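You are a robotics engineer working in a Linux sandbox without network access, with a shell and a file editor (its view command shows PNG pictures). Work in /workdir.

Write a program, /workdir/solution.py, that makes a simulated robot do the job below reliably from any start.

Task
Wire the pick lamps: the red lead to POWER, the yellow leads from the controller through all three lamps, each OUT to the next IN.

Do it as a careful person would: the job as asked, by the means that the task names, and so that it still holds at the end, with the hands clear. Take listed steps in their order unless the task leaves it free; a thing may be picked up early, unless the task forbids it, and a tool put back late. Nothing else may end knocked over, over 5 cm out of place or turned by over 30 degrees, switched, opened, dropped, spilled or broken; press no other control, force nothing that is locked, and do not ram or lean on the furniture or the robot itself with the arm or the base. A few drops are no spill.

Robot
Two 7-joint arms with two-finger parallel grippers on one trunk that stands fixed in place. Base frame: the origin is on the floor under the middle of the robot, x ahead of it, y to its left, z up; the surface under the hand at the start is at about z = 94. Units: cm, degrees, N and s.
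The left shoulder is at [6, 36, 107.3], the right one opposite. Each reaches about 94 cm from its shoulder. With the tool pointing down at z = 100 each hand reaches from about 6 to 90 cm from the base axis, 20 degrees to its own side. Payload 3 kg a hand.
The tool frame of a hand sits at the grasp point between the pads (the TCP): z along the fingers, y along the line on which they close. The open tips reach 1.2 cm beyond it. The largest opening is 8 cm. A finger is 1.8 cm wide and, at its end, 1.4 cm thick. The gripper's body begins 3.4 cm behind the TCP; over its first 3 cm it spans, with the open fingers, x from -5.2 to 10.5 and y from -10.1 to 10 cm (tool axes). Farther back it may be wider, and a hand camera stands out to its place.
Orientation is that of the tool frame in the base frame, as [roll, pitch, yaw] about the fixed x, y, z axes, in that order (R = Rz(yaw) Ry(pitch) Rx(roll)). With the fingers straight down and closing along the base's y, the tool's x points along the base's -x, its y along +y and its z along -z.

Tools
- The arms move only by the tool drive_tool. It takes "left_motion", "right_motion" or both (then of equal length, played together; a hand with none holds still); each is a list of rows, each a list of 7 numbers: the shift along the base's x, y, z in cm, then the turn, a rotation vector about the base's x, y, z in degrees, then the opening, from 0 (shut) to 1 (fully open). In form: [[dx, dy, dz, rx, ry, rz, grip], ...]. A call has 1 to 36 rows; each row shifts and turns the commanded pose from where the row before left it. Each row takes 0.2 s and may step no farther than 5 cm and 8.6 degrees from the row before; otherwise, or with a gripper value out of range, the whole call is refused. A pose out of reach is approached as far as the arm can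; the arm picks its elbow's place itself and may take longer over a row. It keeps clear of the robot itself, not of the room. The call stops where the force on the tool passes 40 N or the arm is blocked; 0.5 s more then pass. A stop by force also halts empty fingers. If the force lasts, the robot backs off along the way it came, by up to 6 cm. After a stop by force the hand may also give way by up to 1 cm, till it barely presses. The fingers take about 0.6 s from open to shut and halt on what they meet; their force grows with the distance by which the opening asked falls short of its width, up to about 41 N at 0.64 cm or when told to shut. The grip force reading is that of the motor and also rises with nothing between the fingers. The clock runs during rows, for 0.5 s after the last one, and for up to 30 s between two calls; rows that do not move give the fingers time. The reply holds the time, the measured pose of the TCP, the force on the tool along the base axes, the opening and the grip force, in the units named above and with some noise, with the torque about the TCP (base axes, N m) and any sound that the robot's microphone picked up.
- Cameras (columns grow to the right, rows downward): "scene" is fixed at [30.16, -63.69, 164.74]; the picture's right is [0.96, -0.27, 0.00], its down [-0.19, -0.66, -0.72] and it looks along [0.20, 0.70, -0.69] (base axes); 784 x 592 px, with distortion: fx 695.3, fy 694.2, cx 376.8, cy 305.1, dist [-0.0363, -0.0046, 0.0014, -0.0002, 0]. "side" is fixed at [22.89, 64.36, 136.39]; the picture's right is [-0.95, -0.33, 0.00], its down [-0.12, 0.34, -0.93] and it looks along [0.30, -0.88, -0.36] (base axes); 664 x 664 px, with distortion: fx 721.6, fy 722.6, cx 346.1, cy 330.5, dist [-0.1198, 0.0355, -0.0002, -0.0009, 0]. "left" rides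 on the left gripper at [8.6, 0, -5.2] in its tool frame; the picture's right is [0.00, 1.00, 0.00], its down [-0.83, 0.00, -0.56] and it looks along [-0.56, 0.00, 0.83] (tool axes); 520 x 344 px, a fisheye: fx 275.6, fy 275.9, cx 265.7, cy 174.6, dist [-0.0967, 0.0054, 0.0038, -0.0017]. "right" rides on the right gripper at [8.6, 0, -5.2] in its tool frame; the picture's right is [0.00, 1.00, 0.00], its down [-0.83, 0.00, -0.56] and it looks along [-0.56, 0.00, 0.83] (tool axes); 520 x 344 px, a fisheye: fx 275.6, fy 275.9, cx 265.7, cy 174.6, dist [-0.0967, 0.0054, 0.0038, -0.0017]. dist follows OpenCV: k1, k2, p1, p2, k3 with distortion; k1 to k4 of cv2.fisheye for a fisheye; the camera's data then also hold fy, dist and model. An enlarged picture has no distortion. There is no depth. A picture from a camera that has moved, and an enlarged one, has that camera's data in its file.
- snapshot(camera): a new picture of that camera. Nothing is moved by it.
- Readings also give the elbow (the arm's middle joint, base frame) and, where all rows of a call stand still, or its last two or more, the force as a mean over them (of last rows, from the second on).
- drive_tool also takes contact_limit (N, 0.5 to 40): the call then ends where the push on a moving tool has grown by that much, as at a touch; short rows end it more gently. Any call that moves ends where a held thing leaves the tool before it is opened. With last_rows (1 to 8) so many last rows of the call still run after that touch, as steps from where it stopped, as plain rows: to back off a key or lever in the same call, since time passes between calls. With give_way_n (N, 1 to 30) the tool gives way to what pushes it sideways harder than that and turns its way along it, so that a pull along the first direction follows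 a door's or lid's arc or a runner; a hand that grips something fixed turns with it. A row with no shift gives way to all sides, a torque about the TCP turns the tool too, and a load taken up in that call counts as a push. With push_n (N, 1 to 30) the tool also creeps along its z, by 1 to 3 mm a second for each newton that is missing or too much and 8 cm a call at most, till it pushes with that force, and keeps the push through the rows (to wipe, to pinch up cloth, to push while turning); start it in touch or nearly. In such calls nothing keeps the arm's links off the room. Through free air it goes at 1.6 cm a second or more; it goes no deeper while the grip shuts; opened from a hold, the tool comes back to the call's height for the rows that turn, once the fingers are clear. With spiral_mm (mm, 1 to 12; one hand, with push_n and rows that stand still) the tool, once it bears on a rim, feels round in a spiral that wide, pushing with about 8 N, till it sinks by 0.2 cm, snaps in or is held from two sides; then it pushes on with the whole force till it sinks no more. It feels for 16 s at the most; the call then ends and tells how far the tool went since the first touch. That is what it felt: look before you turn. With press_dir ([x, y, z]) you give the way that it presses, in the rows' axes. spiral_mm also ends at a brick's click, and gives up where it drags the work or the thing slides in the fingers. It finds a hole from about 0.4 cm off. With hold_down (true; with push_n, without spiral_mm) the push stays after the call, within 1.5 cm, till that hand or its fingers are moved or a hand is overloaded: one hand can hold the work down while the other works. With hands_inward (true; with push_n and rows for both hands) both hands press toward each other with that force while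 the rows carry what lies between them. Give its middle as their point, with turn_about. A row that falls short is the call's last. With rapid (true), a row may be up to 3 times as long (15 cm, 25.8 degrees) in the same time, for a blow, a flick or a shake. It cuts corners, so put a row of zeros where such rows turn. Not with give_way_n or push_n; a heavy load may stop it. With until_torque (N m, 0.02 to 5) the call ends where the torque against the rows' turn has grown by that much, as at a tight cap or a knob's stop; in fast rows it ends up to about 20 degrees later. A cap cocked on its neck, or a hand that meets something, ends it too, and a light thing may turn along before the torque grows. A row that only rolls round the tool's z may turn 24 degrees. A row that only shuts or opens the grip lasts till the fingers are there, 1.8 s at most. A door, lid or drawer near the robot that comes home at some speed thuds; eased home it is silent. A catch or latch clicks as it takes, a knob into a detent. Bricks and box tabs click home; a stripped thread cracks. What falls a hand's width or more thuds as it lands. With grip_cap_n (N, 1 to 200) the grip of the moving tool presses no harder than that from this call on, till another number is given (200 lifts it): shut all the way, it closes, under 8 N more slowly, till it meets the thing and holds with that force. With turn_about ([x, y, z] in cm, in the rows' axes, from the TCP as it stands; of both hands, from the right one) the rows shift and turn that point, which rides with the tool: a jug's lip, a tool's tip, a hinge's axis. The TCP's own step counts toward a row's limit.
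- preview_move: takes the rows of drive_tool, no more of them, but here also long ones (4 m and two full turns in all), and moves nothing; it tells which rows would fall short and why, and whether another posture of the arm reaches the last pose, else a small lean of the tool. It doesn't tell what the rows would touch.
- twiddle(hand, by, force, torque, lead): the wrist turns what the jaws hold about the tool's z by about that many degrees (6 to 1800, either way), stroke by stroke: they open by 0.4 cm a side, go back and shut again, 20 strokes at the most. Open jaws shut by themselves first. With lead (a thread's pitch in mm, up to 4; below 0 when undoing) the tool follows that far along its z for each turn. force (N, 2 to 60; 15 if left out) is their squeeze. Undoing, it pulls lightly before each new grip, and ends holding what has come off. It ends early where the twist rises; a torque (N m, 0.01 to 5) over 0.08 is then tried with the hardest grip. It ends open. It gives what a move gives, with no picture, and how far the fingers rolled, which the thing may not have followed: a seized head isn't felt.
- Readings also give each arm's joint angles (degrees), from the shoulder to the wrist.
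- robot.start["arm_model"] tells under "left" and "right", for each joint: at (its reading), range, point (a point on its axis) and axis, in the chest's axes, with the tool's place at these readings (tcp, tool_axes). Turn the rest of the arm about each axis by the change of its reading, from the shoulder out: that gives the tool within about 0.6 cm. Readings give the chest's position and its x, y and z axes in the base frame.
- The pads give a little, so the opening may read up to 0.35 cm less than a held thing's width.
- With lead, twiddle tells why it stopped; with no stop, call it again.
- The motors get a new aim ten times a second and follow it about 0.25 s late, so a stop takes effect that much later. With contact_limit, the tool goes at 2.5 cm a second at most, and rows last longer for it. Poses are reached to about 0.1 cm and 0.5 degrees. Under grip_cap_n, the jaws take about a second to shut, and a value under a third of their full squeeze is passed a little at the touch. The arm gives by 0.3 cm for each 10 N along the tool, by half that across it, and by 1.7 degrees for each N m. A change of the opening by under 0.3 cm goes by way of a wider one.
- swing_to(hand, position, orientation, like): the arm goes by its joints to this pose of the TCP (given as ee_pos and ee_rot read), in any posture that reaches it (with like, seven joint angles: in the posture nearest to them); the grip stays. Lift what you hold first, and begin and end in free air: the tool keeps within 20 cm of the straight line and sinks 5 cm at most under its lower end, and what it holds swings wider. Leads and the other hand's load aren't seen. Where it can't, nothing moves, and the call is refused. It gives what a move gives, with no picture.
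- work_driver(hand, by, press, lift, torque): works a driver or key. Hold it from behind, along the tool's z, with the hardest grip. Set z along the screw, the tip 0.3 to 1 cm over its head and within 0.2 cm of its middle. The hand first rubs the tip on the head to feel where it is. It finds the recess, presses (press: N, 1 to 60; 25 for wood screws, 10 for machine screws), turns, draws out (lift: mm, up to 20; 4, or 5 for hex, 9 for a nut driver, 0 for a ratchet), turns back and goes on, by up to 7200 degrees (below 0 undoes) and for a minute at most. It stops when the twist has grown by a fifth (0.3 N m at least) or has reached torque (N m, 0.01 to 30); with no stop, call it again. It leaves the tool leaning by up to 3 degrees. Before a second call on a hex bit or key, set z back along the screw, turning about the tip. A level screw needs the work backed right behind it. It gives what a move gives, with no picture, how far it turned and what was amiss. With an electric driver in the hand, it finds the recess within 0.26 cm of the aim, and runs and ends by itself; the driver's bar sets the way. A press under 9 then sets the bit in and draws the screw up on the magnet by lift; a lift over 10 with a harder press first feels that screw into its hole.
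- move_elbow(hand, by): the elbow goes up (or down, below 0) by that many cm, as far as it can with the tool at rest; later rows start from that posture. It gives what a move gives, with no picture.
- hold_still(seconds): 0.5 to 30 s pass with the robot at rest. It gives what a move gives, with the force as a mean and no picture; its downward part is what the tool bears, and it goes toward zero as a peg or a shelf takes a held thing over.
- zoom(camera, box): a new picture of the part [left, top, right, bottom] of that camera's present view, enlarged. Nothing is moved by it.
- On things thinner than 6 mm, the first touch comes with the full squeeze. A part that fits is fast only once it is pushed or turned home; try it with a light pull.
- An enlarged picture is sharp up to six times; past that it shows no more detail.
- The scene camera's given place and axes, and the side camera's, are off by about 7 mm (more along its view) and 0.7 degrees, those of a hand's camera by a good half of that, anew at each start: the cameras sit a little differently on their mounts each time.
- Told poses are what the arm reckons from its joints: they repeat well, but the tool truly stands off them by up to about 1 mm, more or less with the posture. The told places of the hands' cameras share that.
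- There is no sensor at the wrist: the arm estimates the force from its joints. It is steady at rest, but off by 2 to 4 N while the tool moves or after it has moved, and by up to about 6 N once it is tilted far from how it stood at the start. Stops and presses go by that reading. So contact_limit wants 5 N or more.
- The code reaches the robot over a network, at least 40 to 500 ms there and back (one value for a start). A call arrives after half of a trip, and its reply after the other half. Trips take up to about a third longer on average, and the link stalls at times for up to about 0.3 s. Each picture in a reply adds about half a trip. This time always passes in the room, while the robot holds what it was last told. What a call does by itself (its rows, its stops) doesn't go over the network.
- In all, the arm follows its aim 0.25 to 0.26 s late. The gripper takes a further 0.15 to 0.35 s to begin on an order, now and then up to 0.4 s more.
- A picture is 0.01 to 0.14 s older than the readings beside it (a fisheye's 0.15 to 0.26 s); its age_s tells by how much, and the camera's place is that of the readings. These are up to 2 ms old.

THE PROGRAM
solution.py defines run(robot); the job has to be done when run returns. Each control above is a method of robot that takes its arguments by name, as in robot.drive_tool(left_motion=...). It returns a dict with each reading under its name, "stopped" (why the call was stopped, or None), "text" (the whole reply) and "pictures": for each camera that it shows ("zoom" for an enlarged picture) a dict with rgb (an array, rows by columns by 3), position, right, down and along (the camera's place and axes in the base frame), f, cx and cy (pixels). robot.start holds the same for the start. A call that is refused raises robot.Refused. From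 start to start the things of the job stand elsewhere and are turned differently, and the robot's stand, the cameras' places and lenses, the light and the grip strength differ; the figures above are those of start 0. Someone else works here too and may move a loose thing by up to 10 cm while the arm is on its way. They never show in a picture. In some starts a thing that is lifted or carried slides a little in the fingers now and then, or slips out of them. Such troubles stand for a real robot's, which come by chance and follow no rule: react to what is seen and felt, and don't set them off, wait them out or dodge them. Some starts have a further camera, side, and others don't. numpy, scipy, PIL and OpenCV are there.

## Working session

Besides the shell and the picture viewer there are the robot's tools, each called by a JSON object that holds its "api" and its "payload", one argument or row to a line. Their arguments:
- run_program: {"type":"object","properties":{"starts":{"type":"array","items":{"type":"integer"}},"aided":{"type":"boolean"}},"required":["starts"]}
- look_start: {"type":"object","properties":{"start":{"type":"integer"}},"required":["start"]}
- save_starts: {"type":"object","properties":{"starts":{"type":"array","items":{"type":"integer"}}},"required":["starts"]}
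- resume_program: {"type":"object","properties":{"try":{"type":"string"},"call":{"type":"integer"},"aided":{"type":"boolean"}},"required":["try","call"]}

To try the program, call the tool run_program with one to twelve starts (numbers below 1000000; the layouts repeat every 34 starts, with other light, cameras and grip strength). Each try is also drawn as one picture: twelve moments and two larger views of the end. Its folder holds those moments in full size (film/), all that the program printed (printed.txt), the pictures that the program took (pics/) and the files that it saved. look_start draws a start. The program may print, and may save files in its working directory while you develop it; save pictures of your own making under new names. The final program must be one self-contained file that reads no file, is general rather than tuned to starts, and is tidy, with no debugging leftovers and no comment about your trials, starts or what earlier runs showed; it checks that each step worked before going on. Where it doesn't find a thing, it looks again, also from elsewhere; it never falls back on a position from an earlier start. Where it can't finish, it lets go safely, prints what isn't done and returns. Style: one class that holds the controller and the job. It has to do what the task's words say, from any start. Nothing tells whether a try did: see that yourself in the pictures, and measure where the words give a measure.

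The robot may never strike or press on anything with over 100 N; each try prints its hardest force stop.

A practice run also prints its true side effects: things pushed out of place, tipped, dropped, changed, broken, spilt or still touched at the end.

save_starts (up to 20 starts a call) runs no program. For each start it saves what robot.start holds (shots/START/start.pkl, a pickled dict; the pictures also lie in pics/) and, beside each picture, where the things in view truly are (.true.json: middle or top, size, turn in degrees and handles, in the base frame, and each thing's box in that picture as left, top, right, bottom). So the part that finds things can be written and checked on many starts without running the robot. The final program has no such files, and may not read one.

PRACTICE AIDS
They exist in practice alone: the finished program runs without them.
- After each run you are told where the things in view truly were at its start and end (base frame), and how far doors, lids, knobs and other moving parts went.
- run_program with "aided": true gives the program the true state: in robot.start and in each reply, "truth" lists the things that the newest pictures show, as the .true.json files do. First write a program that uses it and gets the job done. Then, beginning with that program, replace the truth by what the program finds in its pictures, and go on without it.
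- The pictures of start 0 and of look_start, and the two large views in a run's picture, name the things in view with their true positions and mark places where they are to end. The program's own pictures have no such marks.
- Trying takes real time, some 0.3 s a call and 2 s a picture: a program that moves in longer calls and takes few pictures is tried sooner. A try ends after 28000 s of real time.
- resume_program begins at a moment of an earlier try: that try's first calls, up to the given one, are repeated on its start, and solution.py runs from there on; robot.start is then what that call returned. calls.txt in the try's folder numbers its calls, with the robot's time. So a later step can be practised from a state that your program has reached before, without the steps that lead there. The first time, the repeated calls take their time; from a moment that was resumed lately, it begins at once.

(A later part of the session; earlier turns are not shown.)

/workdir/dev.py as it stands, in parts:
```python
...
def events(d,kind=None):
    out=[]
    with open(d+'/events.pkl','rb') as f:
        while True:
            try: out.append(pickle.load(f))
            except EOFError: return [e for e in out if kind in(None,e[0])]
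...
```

{"api": "run_program", "payload": {
  "starts": [2,3,146,393,498,603,778,76,288,533,11,14]
}}

```text
start 2: the program ran to its end; ended at 368 s after 213 calls; force stops 0; side effects: none; picture: runs/017_start2/film.png
truly, at the start (base frame, cm): red lead middle [45.8, 26.5, 94.4]; red plug middle [49.8, 21.0, 94.8], turned -88.0 degrees; yellow lead middle [41.1, 15.7, 94.3]; yellow plug middle [50.2, 17.0, 94.8], turned -107.0 degrees; yellow plug middle [47.8, 9.4, 94.8], turned -107.0 degrees; yellow lead middle [40.7, -1.9, 94.5]; yellow plug middle [49.3, 1.5, 94.8], turned -94.0 degrees; yellow plug middle [48.8, -6.5, 94.9], turned -94.0 degrees; yellow lead middle [46.5, -6.4, 94.3]; yellow plug middle [55.8, -6.1, 94.8], turned -114.0 degrees; yellow plug middle [52.5, -13.4, 94.8], turned -114.0 degrees; terminal power switch middle [63.0, -34.0, 115.8], turned to 30.0 degrees (shut -30.0, open 30.0); dish lid middle [76.0, -15.8, 111.6], turned -90.0 degrees; pumpkin slice middle [75.8, -15.6, 108.5], turned -90.0 degrees; long dish middle [76.0, -15.6, 108.7], turned -90.0 degrees; next order key middle [63.5, -42.5, 116.2], slid to -0.0 (shut 0.0, open 0.3)
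truly, at the end (base frame, cm): red lead middle [49.1, 24.7, 95.2]; red plug middle [57.8, 21.2, 97.6], turned -89.0 degrees; yellow lead middle [49.5, 11.4, 96.6]; yellow plug middle [57.8, 14.8, 97.6], turned -90.0 degrees; yellow plug middle [57.8, 7.9, 97.6], turned -90.0 degrees; yellow lead middle [49.5, -1.9, 96.3]; yellow plug middle [57.8, 1.5, 97.6], turned -91.0 degrees; yellow plug middle [57.7, -5.4, 97.5], turned -90.0 degrees; yellow lead middle [49.5, -15.1, 96.4]; yellow plug middle [57.7, -11.8, 97.5], turned -91.0 degrees; yellow plug middle [57.8, -18.7, 97.6], turned -90.0 degrees; next order key middle [63.5, -42.5, 116.2], slid to -0.0 (shut 0.0, open 0.3); terminal power switch middle [63.0, -34.0, 115.8], turned to 30.0 degrees (shut -30.0, open 30.0); cancel key middle [63.5, -49.0, 116.2], slid to -0.0 (shut 0.0, open 0.3); long dish middle [76.0, -45.0, 127.8], turned -90.0 degrees; dish lid middle [76.0, -45.2, 109.7], turned -90.0 degrees
truly, parts that move: terminal power switch turns from -30 (shut) to 30 (open) degrees: 30 at the start, 30 to 30 on the way, 30 at the end; next order key slides from 0 (shut) to 3 (open) mm: -0 at the start, -0 to -0 on the way, -0 at the end; cancel key slides from 0 (shut) to 3 (open) mm: -0 at the start, -0 to -0 on the way, -0 at the end; top tool drawer unit drawer slides from 0 (shut) to 480 (open) mm: 0 at the start, 0 to 0 on the way, 0 at the end; second tool drawer unit drawer slides from 0 (shut) to 480 (open) mm: 0 at the start, 0 to 0 on the way, 0 at the end
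TUG 5 True | TUG 5 True | PRESS 5 0.22 True | The pick lamps are wired. | wall 747 calls 213

start 3: the program ran to its end; ended at 317 s after 188 calls; force stops 0; side effects: none; picture: runs/017_start3/film.png
truly, at the start (base frame, cm): red lead middle [57.2, 25.5, 94.4]; red plug middle [63.9, 21.0, 94.8], turned -90.0 degrees; yellow lead middle [51.0, 13.1, 94.3]; yellow plug middle [59.0, 17.6, 94.8], turned -86.0 degrees; yellow plug middle [59.5, 9.6, 94.8], turned -86.0 degrees; yellow lead middle [51.0, -3.7, 94.3]; yellow plug middle [59.4, 0.1, 94.8], turned -91.0 degrees; yellow plug middle [59.2, -7.9, 94.8], turned -91.0 degrees; yellow lead middle [44.4, -19.6, 94.3]; yellow plug middle [49.7, -12.0, 94.8], turned -61.0 degrees; yellow plug middle [53.6, -19.0, 94.8], turned -61.0 degrees; terminal power switch middle [73.0, -34.0, 115.8], turned to 30.0 degrees (shut -30.0, open 30.0); next order key middle [73.5, -42.5, 116.2], slid to -0.0 (shut 0.0, open 0.3); dish lid middle [86.0, -15.8, 111.6], turned -90.0 degrees
truly, at the end (base frame, cm): red lead middle [59.1, 24.5, 95.1]; red plug middle [67.8, 21.2, 97.6], turned -90.0 degrees; yellow lead middle [59.5, 11.3, 96.6]; yellow plug middle [67.8, 14.8, 97.6], turned -89.0 degrees; yellow plug middle [67.8, 7.9, 97.6], turned -89.0 degrees; yellow lead middle [59.5, -1.9, 96.5]; yellow plug middle [67.8, 1.5, 97.6], turned -90.0 degrees; yellow plug middle [67.8, -5.4, 97.6], turned -90.0 degrees; yellow lead middle [59.5, -15.2, 96.5]; yellow plug middle [67.8, -11.8, 97.6], turned -90.0 degrees; yellow plug middle [67.8, -18.7, 97.6], turned -90.0 degrees; next order key middle [73.5, -42.5, 116.2], slid to -0.0 (shut 0.0, open 0.3); terminal power switch middle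 [73.0, -34.0, 115.8], turned to 30.0 degrees (shut -30.0, open 30.0); cancel key middle [73.5, -49.0, 116.2], slid to -0.0 (shut 0.0, open 0.3)
truly, parts that move: terminal power switch turns from -30 (shut) to 30 (open) degrees: 30 at the start, 30 to 30 on the way, 30 at the end; next order key slides from 0 (shut) to 3 (open) mm: -0 at the start, -0 to -0 on the way, -0 at the end; cancel key slides from 0 (shut) to 3 (open) mm: -0 at the start, -0 to -0 on the way, -0 at the end; top tool drawer unit drawer slides from 0 (shut) to 480 (open) mm: 0 at the start, 0 to 0 on the way, 0 at the end; second tool drawer unit drawer slides from 0 (shut) to 480 (open) mm: 0 at the start, 0 to 0 on the way, 0 at the end
TUG 1 True | The pick lamps are wired. | wall 641 calls 188

start 146: the program ran to its end; ended at 353 s after 185 calls; force stops 0; side effects: none; picture: runs/017_start146/film.png
truly, at the start (base frame, cm): red lead middle [52.2, 15.4, 94.4]; red plug middle [58.7, 10.9, 94.8], turned -88.0 degrees; yellow lead middle [45.7, 3.9, 94.3]; yellow plug middle [54.3, 7.4, 94.8], turned -93.0 degrees; yellow plug middle [53.8, -0.6, 94.8], turned -93.0 degrees; yellow lead middle [51.2, -14.8, 94.3]; yellow plug middle [59.2, -10.2, 94.8], turned -86.0 degrees; yellow plug middle [59.8, -18.2, 94.8], turned -86.0 degrees; yellow lead middle [49.8, -32.5, 94.3]; yellow plug middle [56.5, -26.0, 94.8], turned -72.0 degrees; yellow plug middle [59.0, -33.6, 94.8], turned -72.0 degrees; terminal power switch middle [68.0, -44.0, 115.8], turned to 30.0 degrees (shut -30.0, open 30.0); dish lid middle [81.0, -25.8, 111.6], turned -90.0 degrees; next order key middle [68.5, -52.5, 116.2], slid to -0.0 (shut 0.0, open 0.3); pumpkin slice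 middle [80.8, -25.6, 108.5], turned -90.0 degrees; long dish middle [81.0, -25.6, 108.7], turned -90.0 degrees
truly, at the end (base frame, cm): red lead middle [54.1, 14.4, 95.1]; red plug middle [62.8, 11.2, 97.6], turned -90.0 degrees; yellow lead middle [54.5, 1.4, 96.3]; yellow plug middle [62.8, 4.8, 97.6], turned -90.0 degrees; yellow plug middle [62.7, -2.1, 97.5], turned -90.0 degrees; yellow lead middle [54.5, -11.9, 96.5]; yellow plug middle [62.8, -8.5, 97.6], turned -90.0 degrees; yellow plug middle [62.8, -15.4, 97.6], turned -90.0 degrees; yellow lead middle [54.5, -25.3, 96.5]; yellow plug middle [62.8, -21.8, 97.6], turned -89.0 degrees; yellow plug middle [62.8, -28.7, 97.6], turned -90.0 degrees; terminal power switch middle [68.0, -44.0, 115.8], turned to 30.0 degrees (shut -30.0, open 30.0); next order key middle [68.5, -52.5, 116.2], slid to -0.0 (shut 0.0, open 0.3); cancel key middle [68.5, -59.0, 116.2], slid to -0.0 (shut 0.0, open 0.3)
truly, parts that move: terminal power switch turns from -30 (shut) to 30 (open) degrees: 30 at the start, 30 to 30 on the way, 30 at the end; next order key slides from 0 (shut) to 3 (open) mm: -0 at the start, -0 to -0 on the way, -0 at the end; cancel key slides from 0 (shut) to 3 (open) mm: -0 at the start, -0 to -0 on the way, -0 at the end; top tool drawer unit drawer slides from 0 (shut) to 480 (open) mm: 0 at the start, 0 to 0 on the way, 0 at the end; second tool drawer unit drawer slides from 0 (shut) to 480 (open) mm: 0 at the start, 0 to 0 on the way, 0 at the end
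there is no room for the fingers. | The pick lamps are wired. | wall 680 calls 185

start 393: the program ran to its end; ended at 350 s after 200 calls; force stops 0; side effects: none; picture: runs/017_start393/film.png
truly, at the start (base frame, cm): red lead middle [56.5, 26.1, 94.4]; red plug middle [62.0, 20.9, 94.8], turned -91.0 degrees; yellow lead middle [55.7, 14.3, 94.3]; yellow plug middle [64.4, 17.5, 94.8], turned -95.0 degrees; yellow plug middle [63.7, 9.5, 94.8], turned -95.0 degrees; yellow lead middle [53.4, -2.6, 94.3]; yellow plug middle [61.7, 1.5, 94.8], turned -90.0 degrees; yellow plug middle [61.8, -6.5, 94.8], turned -90.0 degrees; yellow lead middle [44.2, -4.0, 94.3]; yellow plug middle [52.6, -0.3, 94.8], turned -91.0 degrees; yellow plug middle [52.4, -8.3, 94.8], turned -91.0 degrees; terminal power switch middle [73.0, -34.0, 115.8], turned to 30.0 degrees (shut -30.0, open 30.0); next order key middle [73.4, -42.5, 116.2], slid to -0.0 (shut 0.0, open 0.3); dish lid middle [86.0, -15.8, 111.6], turned -90.0 degrees; pumpkin slice middle [85.8, -15.6, 108.5], turned -90.0 degrees; long dish middle [86.0, -15.6, 108.7], turned -90.0 degrees
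truly, at the end (base frame, cm): red lead middle [59.1, 24.6, 95.1]; red plug middle [67.8, 21.2, 97.6], turned -90.0 degrees; yellow lead middle [59.5, 11.4, 96.5]; yellow plug middle [67.8, 14.8, 97.6], turned -90.0 degrees; yellow plug middle [67.8, 7.9, 97.6], turned -90.0 degrees; yellow lead middle [59.6, -1.9, 95.9]; yellow plug middle [67.8, 1.5, 97.6], turned -91.0 degrees; yellow plug middle [67.8, -5.4, 97.6], turned -90.0 degrees; yellow lead middle [59.5, -15.2, 96.5]; yellow plug middle [67.8, -11.8, 97.6], turned -90.0 degrees; yellow plug middle [67.8, -18.7, 97.6], turned -90.0 degrees; next order key middle [73.4, -42.5, 116.2], slid to -0.0 (shut 0.0, open 0.3); terminal power switch middle [73.0, -34.0, 115.8], turned to 30.0 degrees (shut -30.0, open 30.0); cancel key middle [73.4, -49.0, 116.2], slid to -0.0 (shut 0.0, open 0.3)
truly, parts that move: terminal power switch turns from -30 (shut) to 30 (open) degrees: 30 at the start, 30 to 30 on the way, 30 at the end; next order key slides from 0 (shut) to 3 (open) mm: -0 at the start, -0 to -0 on the way, -0 at the end; cancel key slides from 0 (shut) to 3 (open) mm: -0 at the start, -0 to -0 on the way, -0 at the end; top tool drawer unit drawer slides from 0 (shut) to 480 (open) mm: 0 at the start, 0 to 0 on the way, 0 at the end; second tool drawer unit drawer slides from 0 (shut) to 480 (open) mm: 0 at the start, 0 to 0 on the way, 0 at the end
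PRESS 0 0.26 True | TUG 5 True | The pick lamps are wired. | wall 733 calls 200

start 498: the program ran to its end; ended at 444 s after 220 calls; force stops 0; side effects: none; picture: runs/017_start498/film.png
truly, at the start (base frame, cm): red lead middle [46.4, 26.1, 94.4]; red plug middle [51.8, 21.0, 94.8], turned -90.0 degrees; yellow lead middle [42.5, 15.7, 94.3]; yellow plug middle [51.6, 16.9, 94.8], turned -108.0 degrees; yellow plug middle [49.2, 9.3, 94.8], turned -108.0 degrees; yellow lead middle [42.6, -6.8, 94.5]; yellow plug middle [48.2, 0.8, 94.8], turned -62.0 degrees; yellow plug middle [51.7, -6.5, 94.8], turned -60.0 degrees; yellow lead middle [43.4, -14.3, 94.5]; yellow plug middle [52.2, -14.4, 94.9], turned -117.0 degrees; yellow plug middle [50.3, -19.8, 94.8], turned -102.0 degrees; terminal power switch middle [63.0, -34.0, 115.8], turned to 30.0 degrees (shut -30.0, open 30.0); next order key middle [63.4, -42.5, 116.2], slid to -0.0 (shut 0.0, open 0.3); dish lid middle [76.0, -15.8, 111.6], turned -90.0 degrees; cancel key middle [63.4, -49.0, 116.2], slid to -0.0 (shut 0.0, open 0.3); pumpkin slice middle [75.8, -15.6, 108.5], turned -90.0 degrees
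truly, at the end (base frame, cm): red lead middle [49.1, 24.6, 95.2]; red plug middle [57.8, 21.2, 97.6], turned -90.0 degrees; yellow lead middle [49.5, 11.4, 96.5]; yellow plug middle [57.8, 14.8, 97.6], turned -90.0 degrees; yellow plug middle [57.8, 7.9, 97.6], turned -90.0 degrees; yellow lead middle [49.7, -3.3, 96.6]; yellow plug middle [57.8, 1.5, 97.6], turned -90.0 degrees; yellow plug middle [57.8, -5.4, 97.6], turned -90.0 degrees; yellow lead middle [50.7, -12.5, 96.4]; yellow plug middle [57.8, -11.8, 97.6], turned -90.0 degrees; yellow plug middle [57.8, -18.7, 97.6], turned -90.0 degrees; next order key middle [63.4, -42.5, 116.2], slid to -0.0 (shut 0.0, open 0.3); cancel key middle [63.4, -49.0, 116.2], slid to -0.0 (shut 0.0, open 0.3); terminal power switch middle [63.0, -34.0, 115.8], turned to 30.0 degrees (shut -30.0, open 30.0); long dish middle [76.0, -45.0, 127.8], turned -90.0 degrees; dish lid middle [76.0, -45.2, 130.7], turned -90.0 degrees
truly, parts that move: terminal power switch turns from -30 (shut) to 30 (open) degrees: 30 at the start, 30 to 30 on the way, 30 at the end; next order key slides from 0 (shut) to 3 (open) mm: -0 at the start, -0 to -0 on the way, -0 at the end; cancel key slides from 0 (shut) to 3 (open) mm: -0 at the start, -0 to -0 on the way, -0 at the end; top tool drawer unit drawer slides from 0 (shut) to 480 (open) mm: 0 at the start, 0 to 0 on the way, 0 at the end; second tool drawer unit drawer slides from 0 (shut) to 480 (open) mm: 0 at the start, 0 to 0 on the way, 0 at the end
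the jaws did not close on the cable. | TUG 5 False | there is no room for the fingers. | the plug could not be aimed as it was held. | The pick lamps are wired. | wall 853 calls 220

start 603: the program ran to its end; ended at 322 s after 190 calls; force stops 0; side effects: none; picture: runs/017_start603/film.png
truly, at the start (base frame, cm): red lead middle [62.5, 20.2, 94.4]; red plug middle [69.5, 15.8, 94.8], turned -90.0 degrees; yellow lead middle [53.0, 8.6, 94.3]; yellow plug middle [61.3, 12.7, 94.8], turned -89.0 degrees; yellow plug middle [61.4, 4.7, 94.8], turned -89.0 degrees; yellow lead middle [58.7, -7.7, 94.3]; yellow plug middle [67.3, -4.3, 94.8], turned -94.0 degrees; yellow plug middle [66.8, -12.2, 94.8], turned -94.0 degrees; yellow lead middle [52.6, -23.5, 94.3]; yellow plug middle [60.5, -18.8, 94.8], turned -85.0 degrees; yellow plug middle [61.3, -26.7, 94.8], turned -84.0 degrees; terminal power switch middle [78.0, -39.0, 115.8], turned to 30.0 degrees (shut -30.0, open 30.0)
truly, at the end (base frame, cm): red lead middle [64.1, 19.4, 95.1]; red plug middle [72.8, 16.2, 97.6], turned -90.0 degrees; yellow lead middle [64.5, 6.4, 96.5]; yellow plug middle [72.8, 9.8, 97.6], turned -90.0 degrees; yellow plug middle [72.8, 2.9, 97.6], turned -90.0 degrees; yellow lead middle [64.5, -6.9, 96.6]; yellow plug middle [72.8, -3.5, 97.6], turned -90.0 degrees; yellow plug middle [72.8, -10.4, 97.6], turned -90.0 degrees; yellow lead middle [64.5, -20.2, 96.6]; yellow plug middle [72.8, -16.8, 97.6], turned -90.0 degrees; yellow plug middle [72.8, -23.7, 97.6], turned -90.0 degrees; terminal power switch middle [78.0, -39.0, 115.8], turned to 30.0 degrees (shut -30.0, open 30.0); next order key middle [78.5, -47.5, 116.2], slid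 to -0.0 (shut 0.0, open 0.3); cancel key middle [78.5, -54.0, 116.2], slid to -0.0 (shut 0.0, open 0.3)
truly, parts that move: terminal power switch turns from -30 (shut) to 30 (open) degrees: 30 at the start, 30 to 30 on the way, 30 at the end; next order key slides from 0 (shut) to 3 (open) mm: -0 at the start, -0 to -0 on the way, -0 at the end; cancel key slides from 0 (shut) to 3 (open) mm: -0 at the start, -0 to -0 on the way, -0 at the end; top tool drawer unit drawer slides from 0 (shut) to 480 (open) mm: 0 at the start, 0 to 0 on the way, 0 at the end; second tool drawer unit drawer slides from 0 (shut) to 480 (open) mm: 0 at the start, 0 to 0 on the way, 0 at the end
TUG 1 True | The pick lamps are wired. | wall 649 calls 190

start 778: the program ran to its end; ended at 370 s after 201 calls; force stops 0; side effects: none; picture: runs/017_start778/film.png
truly, at the start (base frame, cm): red lead middle [56.2, 16.3, 94.4]; red plug middle [61.1, 10.7, 94.8], turned -95.0 degrees; yellow lead middle [52.0, 5.1, 94.3]; yellow plug middle [61.1, 6.7, 94.8], turned -105.0 degrees; yellow plug middle [59.0, -1.0, 94.8], turned -105.0 degrees; yellow lead middle [58.0, -12.1, 94.3]; yellow plug middle [66.9, -9.6, 94.8], turned -101.0 degrees; yellow plug middle [65.5, -17.5, 94.8], turned -100.0 degrees; yellow lead middle [50.1, -15.5, 94.4]; yellow plug middle [58.3, -11.2, 94.8], turned -88.0 degrees; yellow plug middle [58.6, -19.3, 94.8], turned -88.0 degrees; terminal power switch middle [73.0, -44.0, 115.8], turned to 30.0 degrees (shut -30.0, open 30.0)
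truly, at the end (base frame, cm): red lead middle [59.1, 14.5, 95.1]; red plug middle [67.8, 11.2, 97.6], turned -90.0 degrees; yellow lead middle [59.5, 1.3, 96.6]; yellow plug middle [67.8, 4.8, 97.6], turned -90.0 degrees; yellow plug middle [67.8, -2.1, 97.6], turned -89.0 degrees; yellow lead middle [59.5, -11.9, 96.5]; yellow plug middle [67.8, -8.5, 97.6], turned -90.0 degrees; yellow plug middle [67.8, -15.4, 97.6], turned -91.0 degrees; yellow lead middle [59.5, -25.2, 96.5]; yellow plug middle [67.8, -21.8, 97.6], turned -90.0 degrees; yellow plug middle [67.8, -28.7, 97.6], turned -90.0 degrees; terminal power switch middle [73.0, -44.0, 115.8], turned to 30.0 degrees (shut -30.0, open 30.0); next order key middle [73.5, -52.5, 116.2], slid to -0.0 (shut 0.0, open 0.3); cancel key middle [73.5, -59.0, 116.2], slid to -0.0 (shut 0.0, open 0.3)
truly, parts that move: terminal power switch turns from -30 (shut) to 30 (open) degrees: 30 at the start, 30 to 30 on the way, 30 at the end; next order key slides from 0 (shut) to 3 (open) mm: -0 at the start, -0 to -0 on the way, -0 at the end; cancel key slides from 0 (shut) to 3 (open) mm: -0 at the start, -0 to -0 on the way, -0 at the end; top tool drawer unit drawer slides from 0 (shut) to 480 (open) mm: 0 at the start, 0 to 0 on the way, 0 at the end; second tool drawer unit drawer slides from 0 (shut) to 480 (open) mm: 0 at the start, 0 to 0 on the way, 0 at the end
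TUG 5 True | TUG 6 True | The pick lamps are wired. | wall 716 calls 201

start 76: the program ran to its end; ended at 360 s after 199 calls; force stops 0; side effects: none; picture: runs/017_start76/film.png
truly, at the start (base frame, cm): red lead middle [50.3, 26.8, 94.4]; red plug middle [53.3, 20.5, 94.8], turned -93.0 degrees; yellow lead middle [44.0, 9.6, 94.3]; yellow plug middle [50.4, 16.2, 94.8], turned -70.0 degrees; yellow plug middle [53.2, 8.7, 94.8], turned -70.0 degrees; yellow lead middle [40.6, -2.5, 94.3]; yellow plug middle [48.7, 2.0, 94.8], turned -86.0 degrees; yellow plug middle [49.2, -5.9, 94.8], turned -86.0 degrees; yellow lead middle [51.1, -7.2, 94.3]; yellow plug middle [60.3, -7.0, 94.8], turned -115.0 degrees; yellow plug middle [57.0, -14.3, 94.8], turned -115.0 degrees; terminal power switch middle [68.0, -34.0, 115.8], turned to 30.0 degrees (shut -30.0, open 30.0); dish lid middle [81.0, -15.8, 111.6], turned -90.0 degrees; pumpkin slice middle [80.8, -15.6, 108.5], turned -90.0 degrees; long dish middle [81.0, -15.6, 108.7], turned -90.0 degrees; next order key middle [68.5, -42.5, 116.2], slid to -0.0 (shut 0.0, open 0.3)
truly, at the end (base frame, cm): red lead middle [54.1, 24.9, 95.2]; red plug middle [62.8, 21.2, 97.6], turned -90.0 degrees; yellow lead middle [54.5, 11.5, 96.6]; yellow plug middle [62.8, 14.9, 97.6], turned -92.0 degrees; yellow plug middle [62.8, 7.9, 97.6], turned -90.0 degrees; yellow lead middle [54.5, -1.9, 96.6]; yellow plug middle [62.8, 1.5, 97.6], turned -91.0 degrees; yellow plug middle [62.8, -5.4, 97.6], turned -90.0 degrees; yellow lead middle [54.5, -15.1, 96.5]; yellow plug middle [62.8, -11.8, 97.6], turned -90.0 degrees; yellow plug middle [62.8, -18.6, 97.6], turned -92.0 degrees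; next order key middle [68.5, -42.5, 116.2], slid to -0.0 (shut 0.0, open 0.3); terminal power switch middle [68.0, -34.0, 115.8], turned to 30.0 degrees (shut -30.0, open 30.0); cancel key middle [68.5, -49.0, 116.2], slid to -0.0 (shut 0.0, open 0.3)
truly, parts that move: terminal power switch turns from -30 (shut) to 30 (open) degrees: 30 at the start, 30 to 30 on the way, 30 at the end; next order key slides from 0 (shut) to 3 (open) mm: -0 at the start, -0 to -0 on the way, -0 at the end; cancel key slides from 0 (shut) to 3 (open) mm: -0 at the start, -0 to -0 on the way, -0 at the end; top tool drawer unit drawer slides from 0 (shut) to 480 (open) mm: 0 at the start, 0 to 0 on the way, 0 at the end; second tool drawer unit drawer slides from 0 (shut) to 480 (open) mm: 0 at the start, 0 to 0 on the way, 0 at the end
TUG 5 True | TUG 5 True | The pick lamps are wired. | wall 708 calls 199

start 288: the program ran to its end; ended at 410 s after 190 calls; force stops 0; side effects: none; picture: runs/017_start288/film.png
truly, at the start (base frame, cm): red lead middle [55.7, 15.5, 94.4]; red plug middle [59.4, 8.7, 94.8], turned -92.0 degrees; yellow lead middle [57.5, 4.4, 94.3]; yellow plug middle [66.9, 6.5, 94.8], turned -108.0 degrees; yellow plug middle [64.4, -1.1, 94.8], turned -108.0 degrees; yellow lead middle [57.0, -14.8, 94.3]; yellow plug middle [64.0, -8.7, 94.8], turned -75.0 degrees; yellow plug middle [66.1, -16.4, 94.8], turned -75.0 degrees; yellow lead middle [42.4, -23.2, 94.3]; yellow plug middle [50.8, -19.5, 94.8], turned -92.0 degrees; yellow plug middle [50.6, -27.5, 94.8], turned -92.0 degrees; terminal power switch middle [73.0, -44.0, 115.8], turned to 30.0 degrees (shut -30.0, open 30.0); dish lid middle [86.0, -25.8,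 111.6], turned -90.0 degrees; pumpkin slice middle [85.8, -25.6, 108.5], turned -90.0 degrees; long dish middle [86.0, -25.6, 108.7], turned -90.0 degrees; next order key middle [73.4, -52.5, 116.2], slid to -0.0 (shut 0.0, open 0.3)
truly, at the end (base frame, cm): red lead middle [59.1, 14.8, 95.2]; red plug middle [67.8, 11.2, 97.6], turned -90.0 degrees; yellow lead middle [59.5, 0.3, 96.6]; yellow plug middle [67.8, 4.8, 97.6], turned -90.0 degrees; yellow plug middle [67.8, -2.1, 97.6], turned -90.0 degrees; yellow lead middle [59.5, -11.9, 96.6]; yellow plug middle [67.8, -8.5, 97.6], turned -90.0 degrees; yellow plug middle [67.8, -15.4, 97.6], turned -90.0 degrees; yellow lead middle [59.5, -25.2, 96.5]; yellow plug middle [67.8, -21.8, 97.6], turned -90.0 degrees; yellow plug middle [67.8, -28.7, 97.6], turned -90.0 degrees; terminal power switch middle [73.0, -44.0, 115.8], turned to 30.0 degrees (shut -30.0, open 30.0); next order key middle [73.4, -52.5, 116.2], slid to -0.0 (shut 0.0, open 0.3); cancel key middle [73.4, -59.0, 116.2], slid to -0.0 (shut 0.0, open 0.3)
truly, parts that move: terminal power switch turns from -30 (shut) to 30 (open) degrees: 30 at the start, 30 to 30 on the way, 30 at the end; next order key slides from 0 (shut) to 3 (open) mm: -0 at the start, -0 to -0 on the way, -0 at the end; cancel key slides from 0 (shut) to 3 (open) mm: -0 at the start, -0 to -0 on the way, -0 at the end; top tool drawer unit drawer slides from 0 (shut) to 480 (open) mm: 0 at the start, 0 to 0 on the way, 0 at the end; second tool drawer unit drawer slides from 0 (shut) to 480 (open) mm: 0 at the start, 0 to 0 on the way, 0 at the end
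TUG 1 True | The pick lamps are wired. | wall 742 calls 190

start 533: the program ran to its end; ended at 347 s after 188 calls; force stops 0; side effects: none; picture: runs/017_start533/film.png
truly, at the start (base frame, cm): red lead middle [51.4, 11.1, 94.4]; red plug middle [56.8, 6.0, 94.8], turned -90.0 degrees; yellow lead middle [48.5, 0.0, 94.3]; yellow plug middle [57.4, 2.5, 94.8], turned -100.0 degrees; yellow plug middle [56.1, -5.4, 94.8], turned -100.0 degrees; yellow lead middle [45.0, -18.2, 94.3]; yellow plug middle [53.3, -15.0, 94.8], turned -89.0 degrees; yellow plug middle [53.4, -23.0, 94.8], turned -89.0 degrees; yellow lead middle [36.8, -26.8, 94.2]; yellow plug middle [45.3, -23.1, 94.8], turned -92.0 degrees; yellow plug middle [44.9, -31.1, 94.8], turned -92.0 degrees; terminal power switch middle [68.0, -49.0, 115.8], turned to 30.0 degrees (shut -30.0, open 30.0); dish lid middle [81.0, -30.8, 111.6], turned -90.0 degrees; next order key middle [68.5, -57.5, 116.2], slid to -0.0 (shut 0.0, open 0.3); pumpkin slice middle [80.8, -30.6, 108.5], turned -90.0 degrees; long dish middle [81.0, -30.6, 108.7], turned -90.0 degrees
truly, at the end (base frame, cm): red lead middle [54.1, 9.6, 95.2]; red plug middle [62.8, 6.2, 97.6], turned -90.0 degrees; yellow lead middle [54.5, -3.6, 96.5]; yellow plug middle [62.8, -0.2, 97.6], turned -90.0 degrees; yellow plug middle [62.8, -7.1, 97.6], turned -90.0 degrees; yellow lead middle [54.5, -16.0, 96.5]; yellow plug middle [62.8, -13.5, 97.6], turned -90.0 degrees; yellow plug middle [62.8, -20.4, 97.6], turned -91.0 degrees; yellow lead middle [54.5, -30.2, 96.6]; yellow plug middle [62.8, -26.8, 97.6], turned -90.0 degrees; yellow plug middle [62.8, -33.7, 97.6], turned -90.0 degrees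; terminal power switch middle [68.0, -49.0, 115.8], turned to 30.0 degrees (shut -30.0, open 30.0); next order key middle [68.5, -57.5, 116.2], slid to -0.0 (shut 0.0, open 0.3); cancel key middle [68.5, -64.0, 116.2], slid to -0.0 (shut 0.0, open 0.3)
truly, parts that move: terminal power switch turns from -30 (shut) to 30 (open) degrees: 30 at the start, 30 to 30 on the way, 30 at the end; next order key slides from 0 (shut) to 3 (open) mm: -0 at the start, -0 to -0 on the way, -0 at the end; cancel key slides from 0 (shut) to 3 (open) mm: -0 at the start, -0 to -0 on the way, -0 at the end; top tool drawer unit drawer slides from 0 (shut) to 480 (open) mm: 0 at the start, 0 to 0 on the way, 0 at the end; second tool drawer unit drawer slides from 0 (shut) to 480 (open) mm: 0 at the start, 0 to 0 on the way, 0 at the end
TUG 0 True | The pick lamps are wired. | wall 674 calls 188

start 11: the program ran to its end; ended at 406 s after 188 calls; force stops 0; side effects: none; picture: runs/017_start11/film.png
truly, at the start (base frame, cm): red lead middle [56.4, 11.1, 94.4]; red plug middle [61.8, 6.0, 94.8], turned -90.0 degrees; yellow lead middle [54.2, -0.8, 94.3]; yellow plug middle [62.8, 2.7, 94.8], turned -93.0 degrees; yellow plug middle [62.3, -5.3, 94.8], turned -93.0 degrees; yellow lead middle [56.7, -19.4, 94.3]; yellow plug middle [63.8, -14.5, 94.8], turned -74.0 degrees; yellow plug middle [66.1, -22.2, 94.8], turned -74.0 degrees; yellow lead middle [48.3, -29.7, 94.3]; yellow plug middle [55.5, -24.0, 94.8], turned -77.0 degrees; yellow plug middle [57.3, -31.8, 94.8], turned -77.0 degrees; terminal power switch middle [73.0, -49.0, 115.8], turned to 30.0 degrees (shut -30.0, open 30.0); next order key middle [73.5, -57.5, 116.2], slid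 to -0.0 (shut 0.0, open 0.3); dish lid middle [86.0, -30.8, 111.6], turned -90.0 degrees; pumpkin slice middle [85.8, -30.6, 108.5], turned -90.0 degrees; long dish middle [86.0, -30.6, 108.7], turned -90.0 degrees
truly, at the end (base frame, cm): red lead middle [59.1, 9.6, 95.1]; red plug middle [67.8, 6.2, 97.6], turned -90.0 degrees; yellow lead middle [59.5, -3.6, 96.6]; yellow plug middle [67.8, -0.2, 97.6], turned -90.0 degrees; yellow plug middle [67.8, -7.1, 97.6], turned -90.0 degrees; yellow lead middle [59.6, -15.6, 96.6]; yellow plug middle [67.8, -13.5, 97.6], turned -90.0 degrees; yellow plug middle [67.8, -20.4, 97.6], turned -90.0 degrees; yellow lead middle [59.5, -30.2, 96.6]; yellow plug middle [67.8, -26.8, 97.6], turned -90.0 degrees; yellow plug middle [67.8, -33.7, 97.6], turned -90.0 degrees; terminal power switch middle [73.0, -49.0, 115.8], turned to 30.0 degrees (shut -30.0, open 30.0); next order key middle [73.5, -57.5, 116.2], slid to -0.0 (shut 0.0, open 0.3); cancel key middle [73.5, -64.0, 116.2], slid to -0.0 (shut 0.0, open 0.3)
truly, parts that move: terminal power switch turns from -30 (shut) to 30 (open) degrees: 30 at the start, 30 to 30 on the way, 30 at the end; next order key slides from 0 (shut) to 3 (open) mm: -0 at the start, -0 to -0 on the way, -0 at the end; cancel key slides from 0 (shut) to 3 (open) mm: -0 at the start, -0 to -0 on the way, -0 at the end; top tool drawer unit drawer slides from 0 (shut) to 480 (open) mm: 0 at the start, 0 to 0 on the way, 0 at the end; second tool drawer unit drawer slides from 0 (shut) to 480 (open) mm: 0 at the start, 0 to 0 on the way, 0 at the end
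TUG 0 True | The pick lamps are wired. | wall 720 calls 188

start 14: the program ran to its end; ended at 317 s after 179 calls; force stops 0; side effects: none; picture: runs/017_start14/film.png
truly, at the start (base frame, cm): red lead middle [45.5, 16.8, 94.4]; red plug middle [49.0, 10.6, 94.8], turned -93.0 degrees; yellow lead middle [41.9, 4.6, 94.3]; yellow plug middle [51.0, 6.0, 94.8], turned -106.0 degrees; yellow plug middle [48.8, -1.6, 94.8], turned -106.0 degrees; yellow lead middle [46.1, -16.1, 94.3]; yellow plug middle [52.1, -9.0, 94.8], turned -66.0 degrees; yellow plug middle [55.3, -16.3, 94.8], turned -66.0 degrees; yellow lead middle [45.3, -22.1, 94.6]; yellow plug middle [54.1, -25.0, 94.8], turned -134.0 degrees; yellow plug middle [48.5, -30.7, 94.8], turned -134.0 degrees; terminal power switch middle [63.0, -44.0, 115.8], turned to 30.0 degrees (shut -30.0, open 30.0); dish lid middle [76.0, -25.8, 111.6], turned -90.0 degrees; next order key middle [63.4, -52.5, 116.2], slid to -0.0 (shut 0.0, open 0.3); pumpkin slice middle [75.8, -25.6, 108.5], turned -90.0 degrees; long dish middle [76.0, -25.6, 108.7], turned -90.0 degrees
truly, at the end (base frame, cm): red lead middle [49.1, 14.9, 95.2]; red plug middle [57.8, 11.2, 97.6], turned -90.0 degrees; yellow lead middle [49.5, 1.4, 96.6]; yellow plug middle [57.8, 4.8, 97.6], turned -90.0 degrees; yellow plug middle [57.8, -2.1, 97.6], turned -90.0 degrees; yellow lead middle [49.5, -11.9, 96.6]; yellow plug middle [57.8, -8.5, 97.6], turned -90.0 degrees; yellow plug middle [57.8, -15.4, 97.6], turned -90.0 degrees; yellow lead middle [49.5, -25.2, 96.6]; yellow plug middle [57.8, -21.8, 97.6], turned -90.0 degrees; yellow plug middle [57.8, -28.7, 97.6], turned -90.0 degrees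; terminal power switch middle [63.0, -44.0, 115.8], turned to 30.0 degrees (shut -30.0, open 30.0); next order key middle [63.4, -52.5, 116.2], slid to -0.0 (shut 0.0, open 0.3); cancel key middle [63.4, -59.0, 116.2], slid to -0.0 (shut 0.0, open 0.3); long dish middle [76.0, -55.0, 127.8], turned -90.0 degrees; dish lid middle [76.0, -55.2, 130.7], turned -90.0 degrees
truly, parts that move: terminal power switch turns from -30 (shut) to 30 (open) degrees: 30 at the start, 30 to 30 on the way, 30 at the end; next order key slides from 0 (shut) to 3 (open) mm: -0 at the start, -0 to -0 on the way, -0 at the end; cancel key slides from 0 (shut) to 3 (open) mm: -0 at the start, -0 to -0 on the way, -0 at the end; top tool drawer unit drawer slides from 0 (shut) to 480 (open) mm: 0 at the start, 0 to 0 on the way, 0 at the end; second tool drawer unit drawer slides from 0 (shut) to 480 (open) mm: 0 at the start, 0 to 0 on the way, 0 at the end
The pick lamps are wired. | wall 617 calls 179
```

```bash
cd /workdir && grep -c "pop" runs/017_*/log.txt; for s in 2 146; do echo == $s; grep -n "sock [0-9] gap" runs/017_start$s/log.txt | grep " P " | tail -22 | cut -c1-130; done; grep -n "HOME" runs/017_start146/log.txt runs/017_start2/log.txt
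```

```text
runs/017_start11/log.txt:0
runs/017_start14/log.txt:0
runs/017_start146/log.txt:0
runs/017_start2/log.txt:0
runs/017_start288/log.txt:0
runs/017_start3/log.txt:0
runs/017_start393/log.txt:0
runs/017_start498/log.txt:0
runs/017_start533/log.txt:0
runs/017_start603/log.txt:0
runs/017_start76/log.txt:0
runs/017_start778/log.txt:0
== 2
363:     P 6 y [58.1, -18.65, 97.6] ypr [0.0, -0.0, 0.1] s0.92 sock 6 gap -0.17 mate 5 $1.0
368:     P 0 r [57.7, 21.17, 97.6] ypr [1.3, 0.0, 0.4] s0.90 sock 0 gap 0.13
369:     P 1 y [57.77, 14.8, 97.6] ypr [-0.1, -0.1, -0.5] s0.87 sock 1 gap 0.08 mate 2 $-1.2
370:     P 2 y [57.79, 7.91, 97.59] ypr [0.6, 0.2, 0.7] s0.83 sock 2 gap 0.07 mate 1 $-1.2
371:     P 3 y [57.81, 1.52, 97.58] ypr [-0.9, 0.4, -0.7] s0.84 sock 3 gap 0.07 mate 4 $-1.6
372:     P 4 y [57.72, -5.33, 97.58] ypr [0.1, 0.1, 0.3] s0.72 sock 4 gap 0.18 mate 3 $-1.6
373:     P 5 y [57.8, -11.73, 97.58] ypr [-0.8, 0.2, -0.0] s0.82 sock 5 gap 0.11 mate 6 $-0.6
374:     P 6 y [57.89, -18.68, 97.59] ypr [-0.2, 0.3, 0.0] s0.86 sock 6 gap 0.03 mate 5 $-0.6
380:     P 0 r [57.77, 21.22, 97.6] ypr [1.7, 0.3, 0.2] s0.92 sock 0 gap 0.13
381:     P 1 y [57.88, 14.86, 97.59] ypr [0.4, 0.3, 0.4] s0.88 sock 1 gap 0.01 mate 2 $-1.2
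382:     P 2 y [57.79, 7.91, 97.6] ypr [0.5, 0.1, 0.5] s0.87 sock 2 gap 0.09 mate 1 $-1.2
383:     P 3 y [57.78, 1.53, 97.6] ypr [-1.6, -0.1, -0.8] s0.88 sock 3 gap 0.08 mate 4 $-0.4
384:     P 4 y [58.25, -5.34, 97.59] ypr [0.6, -0.2, 0.6] s0.81 sock 4 gap -0.40 mate 3 $-0.4
385:     P 5 y [57.72, -11.73, 97.57] ypr [-1.6, 0.1, -0.6] s0.84 sock 5 gap 0.12 mate 6 $-1.7
386:     P 6 y [57.82, -18.65, 97.59] ypr [-0.4, 0.1, -0.1] s0.68 sock 6 gap 0.00 mate 5 $-1.7
391:     P 0 r [57.68, 21.14, 97.59] ypr [0.4, 0.1, -0.1] s0.89 sock 0 gap 0.22
392:     P 1 y [57.84, 14.79, 97.6] ypr [0.3, 0.3, 0.0] s0.90 sock 1 gap 0.05 mate 2 $6.1
393:     P 2 y [57.83, 7.89, 97.6] ypr [0.9, 0.4, -0.1] s0.88 sock 2 gap 0.04 mate 1 $6.1
394:     P 3 y [57.78, 1.51, 97.6] ypr [0.5, 0.5, 0.3] s0.87 sock 3 gap 0.09 mate 4 $-1.3
395:     P 4 y [57.67, -5.43, 97.58] ypr [0.5, -0.2, -0.2] s0.87 sock 4 gap 0.18 mate 3 $-1.3
396:     P 5 y [57.68, -11.79, 97.59] ypr [-0.5, -0.1, -0.3] s0.88 sock 5 gap 0.16 mate 6 $-1.3
397:     P 6 y [57.78, -18.69, 97.6] ypr [0.5, -0.0, 0.1] s0.79 sock 6 gap 0.05 mate 5 $-1.3
== 146
310:     P 6 y [63.03, -28.91, 97.62] ypr [0.8, -0.0, 0.1] s0.96 sock 6 gap -0.09 mate 5 $0.9
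315:     P 0 r [62.7, 11.01, 97.59] ypr [0.6, 0.3, 0.2] s0.90 sock 0 gap 0.09
316:     P 1 y [62.71, 4.63, 97.61] ypr [-0.4, 0.1, -0.3] s0.86 sock 1 gap 0.11 mate 2 $-1.7
317:     P 2 y [62.66, -2.25, 97.59] ypr [0.2, -0.2, 0.4] s0.84 sock 2 gap 0.18 mate 1 $-1.7
318:     P 3 y [62.76, -8.64, 97.61] ypr [-0.7, 0.2, -0.4] s0.84 sock 3 gap 0.10 mate 4 $-1.1
319:     P 4 y [62.79, -15.56, 97.61] ypr [-0.4, 0.2, -0.3] s0.71 sock 4 gap 0.10 mate 3 $-1.1
320:     P 5 y [62.81, -21.96, 97.62] ypr [-0.4, 0.1, -0.1] s0.83 sock 5 gap 0.10 mate 6 $-0.2
321:     P 6 y [62.86, -28.86, 97.62] ypr [-0.0, 0.2, -0.2] s0.88 sock 6 gap 0.07 mate 5 $-0.2
327:     P 0 r [62.76, 11.02, 97.58] ypr [0.7, 0.4, 0.2] s0.91 sock 0 gap 0.12
328:     P 1 y [62.8, 4.64, 97.58] ypr [0.8, 0.4, 0.7] s0.87 sock 1 gap 0.06 mate 2 $-1.5
329:     P 2 y [62.65, -2.3, 97.58] ypr [-0.3, -0.1, 0.3] s0.84 sock 2 gap 0.19 mate 1 $-1.5
330:     P 3 y [62.73, -8.68, 97.59] ypr [-0.4, -0.1, -0.7] s0.76 sock 3 gap 0.10 mate 4 $-1.4
331:     P 4 y [62.74, -15.57, 97.58] ypr [0.8, -0.1, 0.0] s0.84 sock 4 gap 0.07 mate 3 $-1.4
332:     P 5 y [62.75, -22.03, 97.57] ypr [-1.0, 0.2, -1.1] s0.87 sock 5 gap 0.05 mate 6 $-1.4
333:     P 6 y [62.72, -28.88, 97.59] ypr [-0.6, 0.3, -0.2] s0.78 sock 6 gap 0.06 mate 5 $-1.4
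338:     P 0 r [62.71, 10.97, 97.59] ypr [0.7, 0.0, -0.3] s0.89 sock 0 gap 0.16
339:     P 1 y [62.76, 4.6, 97.59] ypr [0.6, 0.3, -0.0] s0.87 sock 1 gap 0.10 mate 2 $-0.1
340:     P 2 y [62.67, -2.36, 97.58] ypr [1.7, 0.3, 0.2] s0.85 sock 2 gap 0.18 mate 1 $-0.1
341:     P 3 y [62.72, -8.68, 97.59] ypr [0.6, 0.4, 0.8] s0.87 sock 3 gap 0.11 mate 4 $-1.4
342:     P 4 y [62.7, -15.59, 97.59] ypr [0.2, 0.2, 0.6] s0.88 sock 4 gap 0.11 mate 3 $-1.4
343:     P 5 y [62.65, -22.0, 97.59] ypr [0.5, -0.0, -0.1] s0.74 sock 5 gap 0.15 mate 6 $-1.6
344:     P 6 y [62.7, -28.87, 97.6] ypr [0.2, 0.2, 0.5] s0.85 sock 6 gap 0.08 mate 5 $-1.6
runs/017_start146/log.txt:40:     HOME True [-0.08, 0.02, -0.04] room 0.47
runs/017_start146/log.txt:95:     HOME True [-0.14, 0.02, -0.01] room 0.48
runs/017_start146/log.txt:125:     HOME True [0.06, 0.02, 0.06] room 0.48
runs/017_start146/log.txt:178:     HOME True [0.06, -0.05, 0.01] room 0.42
runs/017_start146/log.txt:209:     HOME True [0.21, -0.04, -0.02] room 0.62
runs/017_start146/log.txt:254:     HOME True [0.04, -0.01, -0.0] room 0.49
runs/017_start146/log.txt:285:     HOME True [0.03, 0.02, -0.0] room 0.6
runs/017_start2/log.txt:41:     HOME True [0.0, 0.02, -0.02] room 0.58
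runs/017_start2/log.txt:82:     HOME True [0.01, 0.02, 0.02] room 0.51
runs/017_start2/log.txt:116:     HOME True [0.04, 0.02, -0.01] room 0.4
runs/017_start2/log.txt:170:     HOME True [0.02, -0.02, -0.02] room 0.48
runs/017_start2/log.txt:201:     HOME True [-0.0, -0.01, 0.12] room 0.34
runs/017_start2/log.txt:285:     HOME True [0.09, 0.0, 0.1] room 0.32
runs/017_start2/log.txt:338:     HOME True [0.03, -0.01, 0.0] room 0.51
```

```bash
cd /workdir && grep -n "Trying" runs/017_start498/log.txt runs/017_start393/log.txt runs/017_start2/log.txt; python - <<'E'
import dev
for d in ['017_start498','017_start2','017_start393','017_start778','017_start76']:
    print(d,[ (e[1]) for e in dev.events('runs/'+d,'find_plugs')])
E
```

```text
runs/017_start498/log.txt:232:Trying again: the jaws did not close on the cable.
runs/017_start498/log.txt:233:Trying TUG 5 False
runs/017_start498/log.txt:250:Trying again: there is no room for the fingers.
runs/017_start498/log.txt:286:Trying again: the plug could not be aimed as it was held.
runs/017_start393/log.txt:66:Trying PRESS 0 0.26 True
runs/017_start393/log.txt:256:Trying TUG 5 True
runs/017_start2/log.txt:235:Trying TUG 5 True
runs/017_start2/log.txt:256:Trying TUG 5 True
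runs/017_start2/log.txt:309:Trying PRESS 5 0.22 True
017_start498 [16, 33, 37, 54, 73, 88, 105, 122, 126, 136, 142, 163, 184, 201, 206, 210, 215, 219]
017_start2 [16, 33, 37, 54, 73, 88, 105, 122, 126, 137, 148, 165, 177, 194, 199, 203, 208, 212]
017_start393 [16, 33, 45, 49, 66, 83, 98, 115, 132, 136, 147, 164, 181, 186, 190, 195, 199]
017_start778 [16, 35, 39, 56, 73, 88, 105, 122, 126, 137, 154, 165, 182, 187, 191, 196, 200]
017_start76 [16, 33, 37, 54, 71, 86, 103, 120, 124, 135, 146, 163, 180, 185, 189, 194, 198]
```

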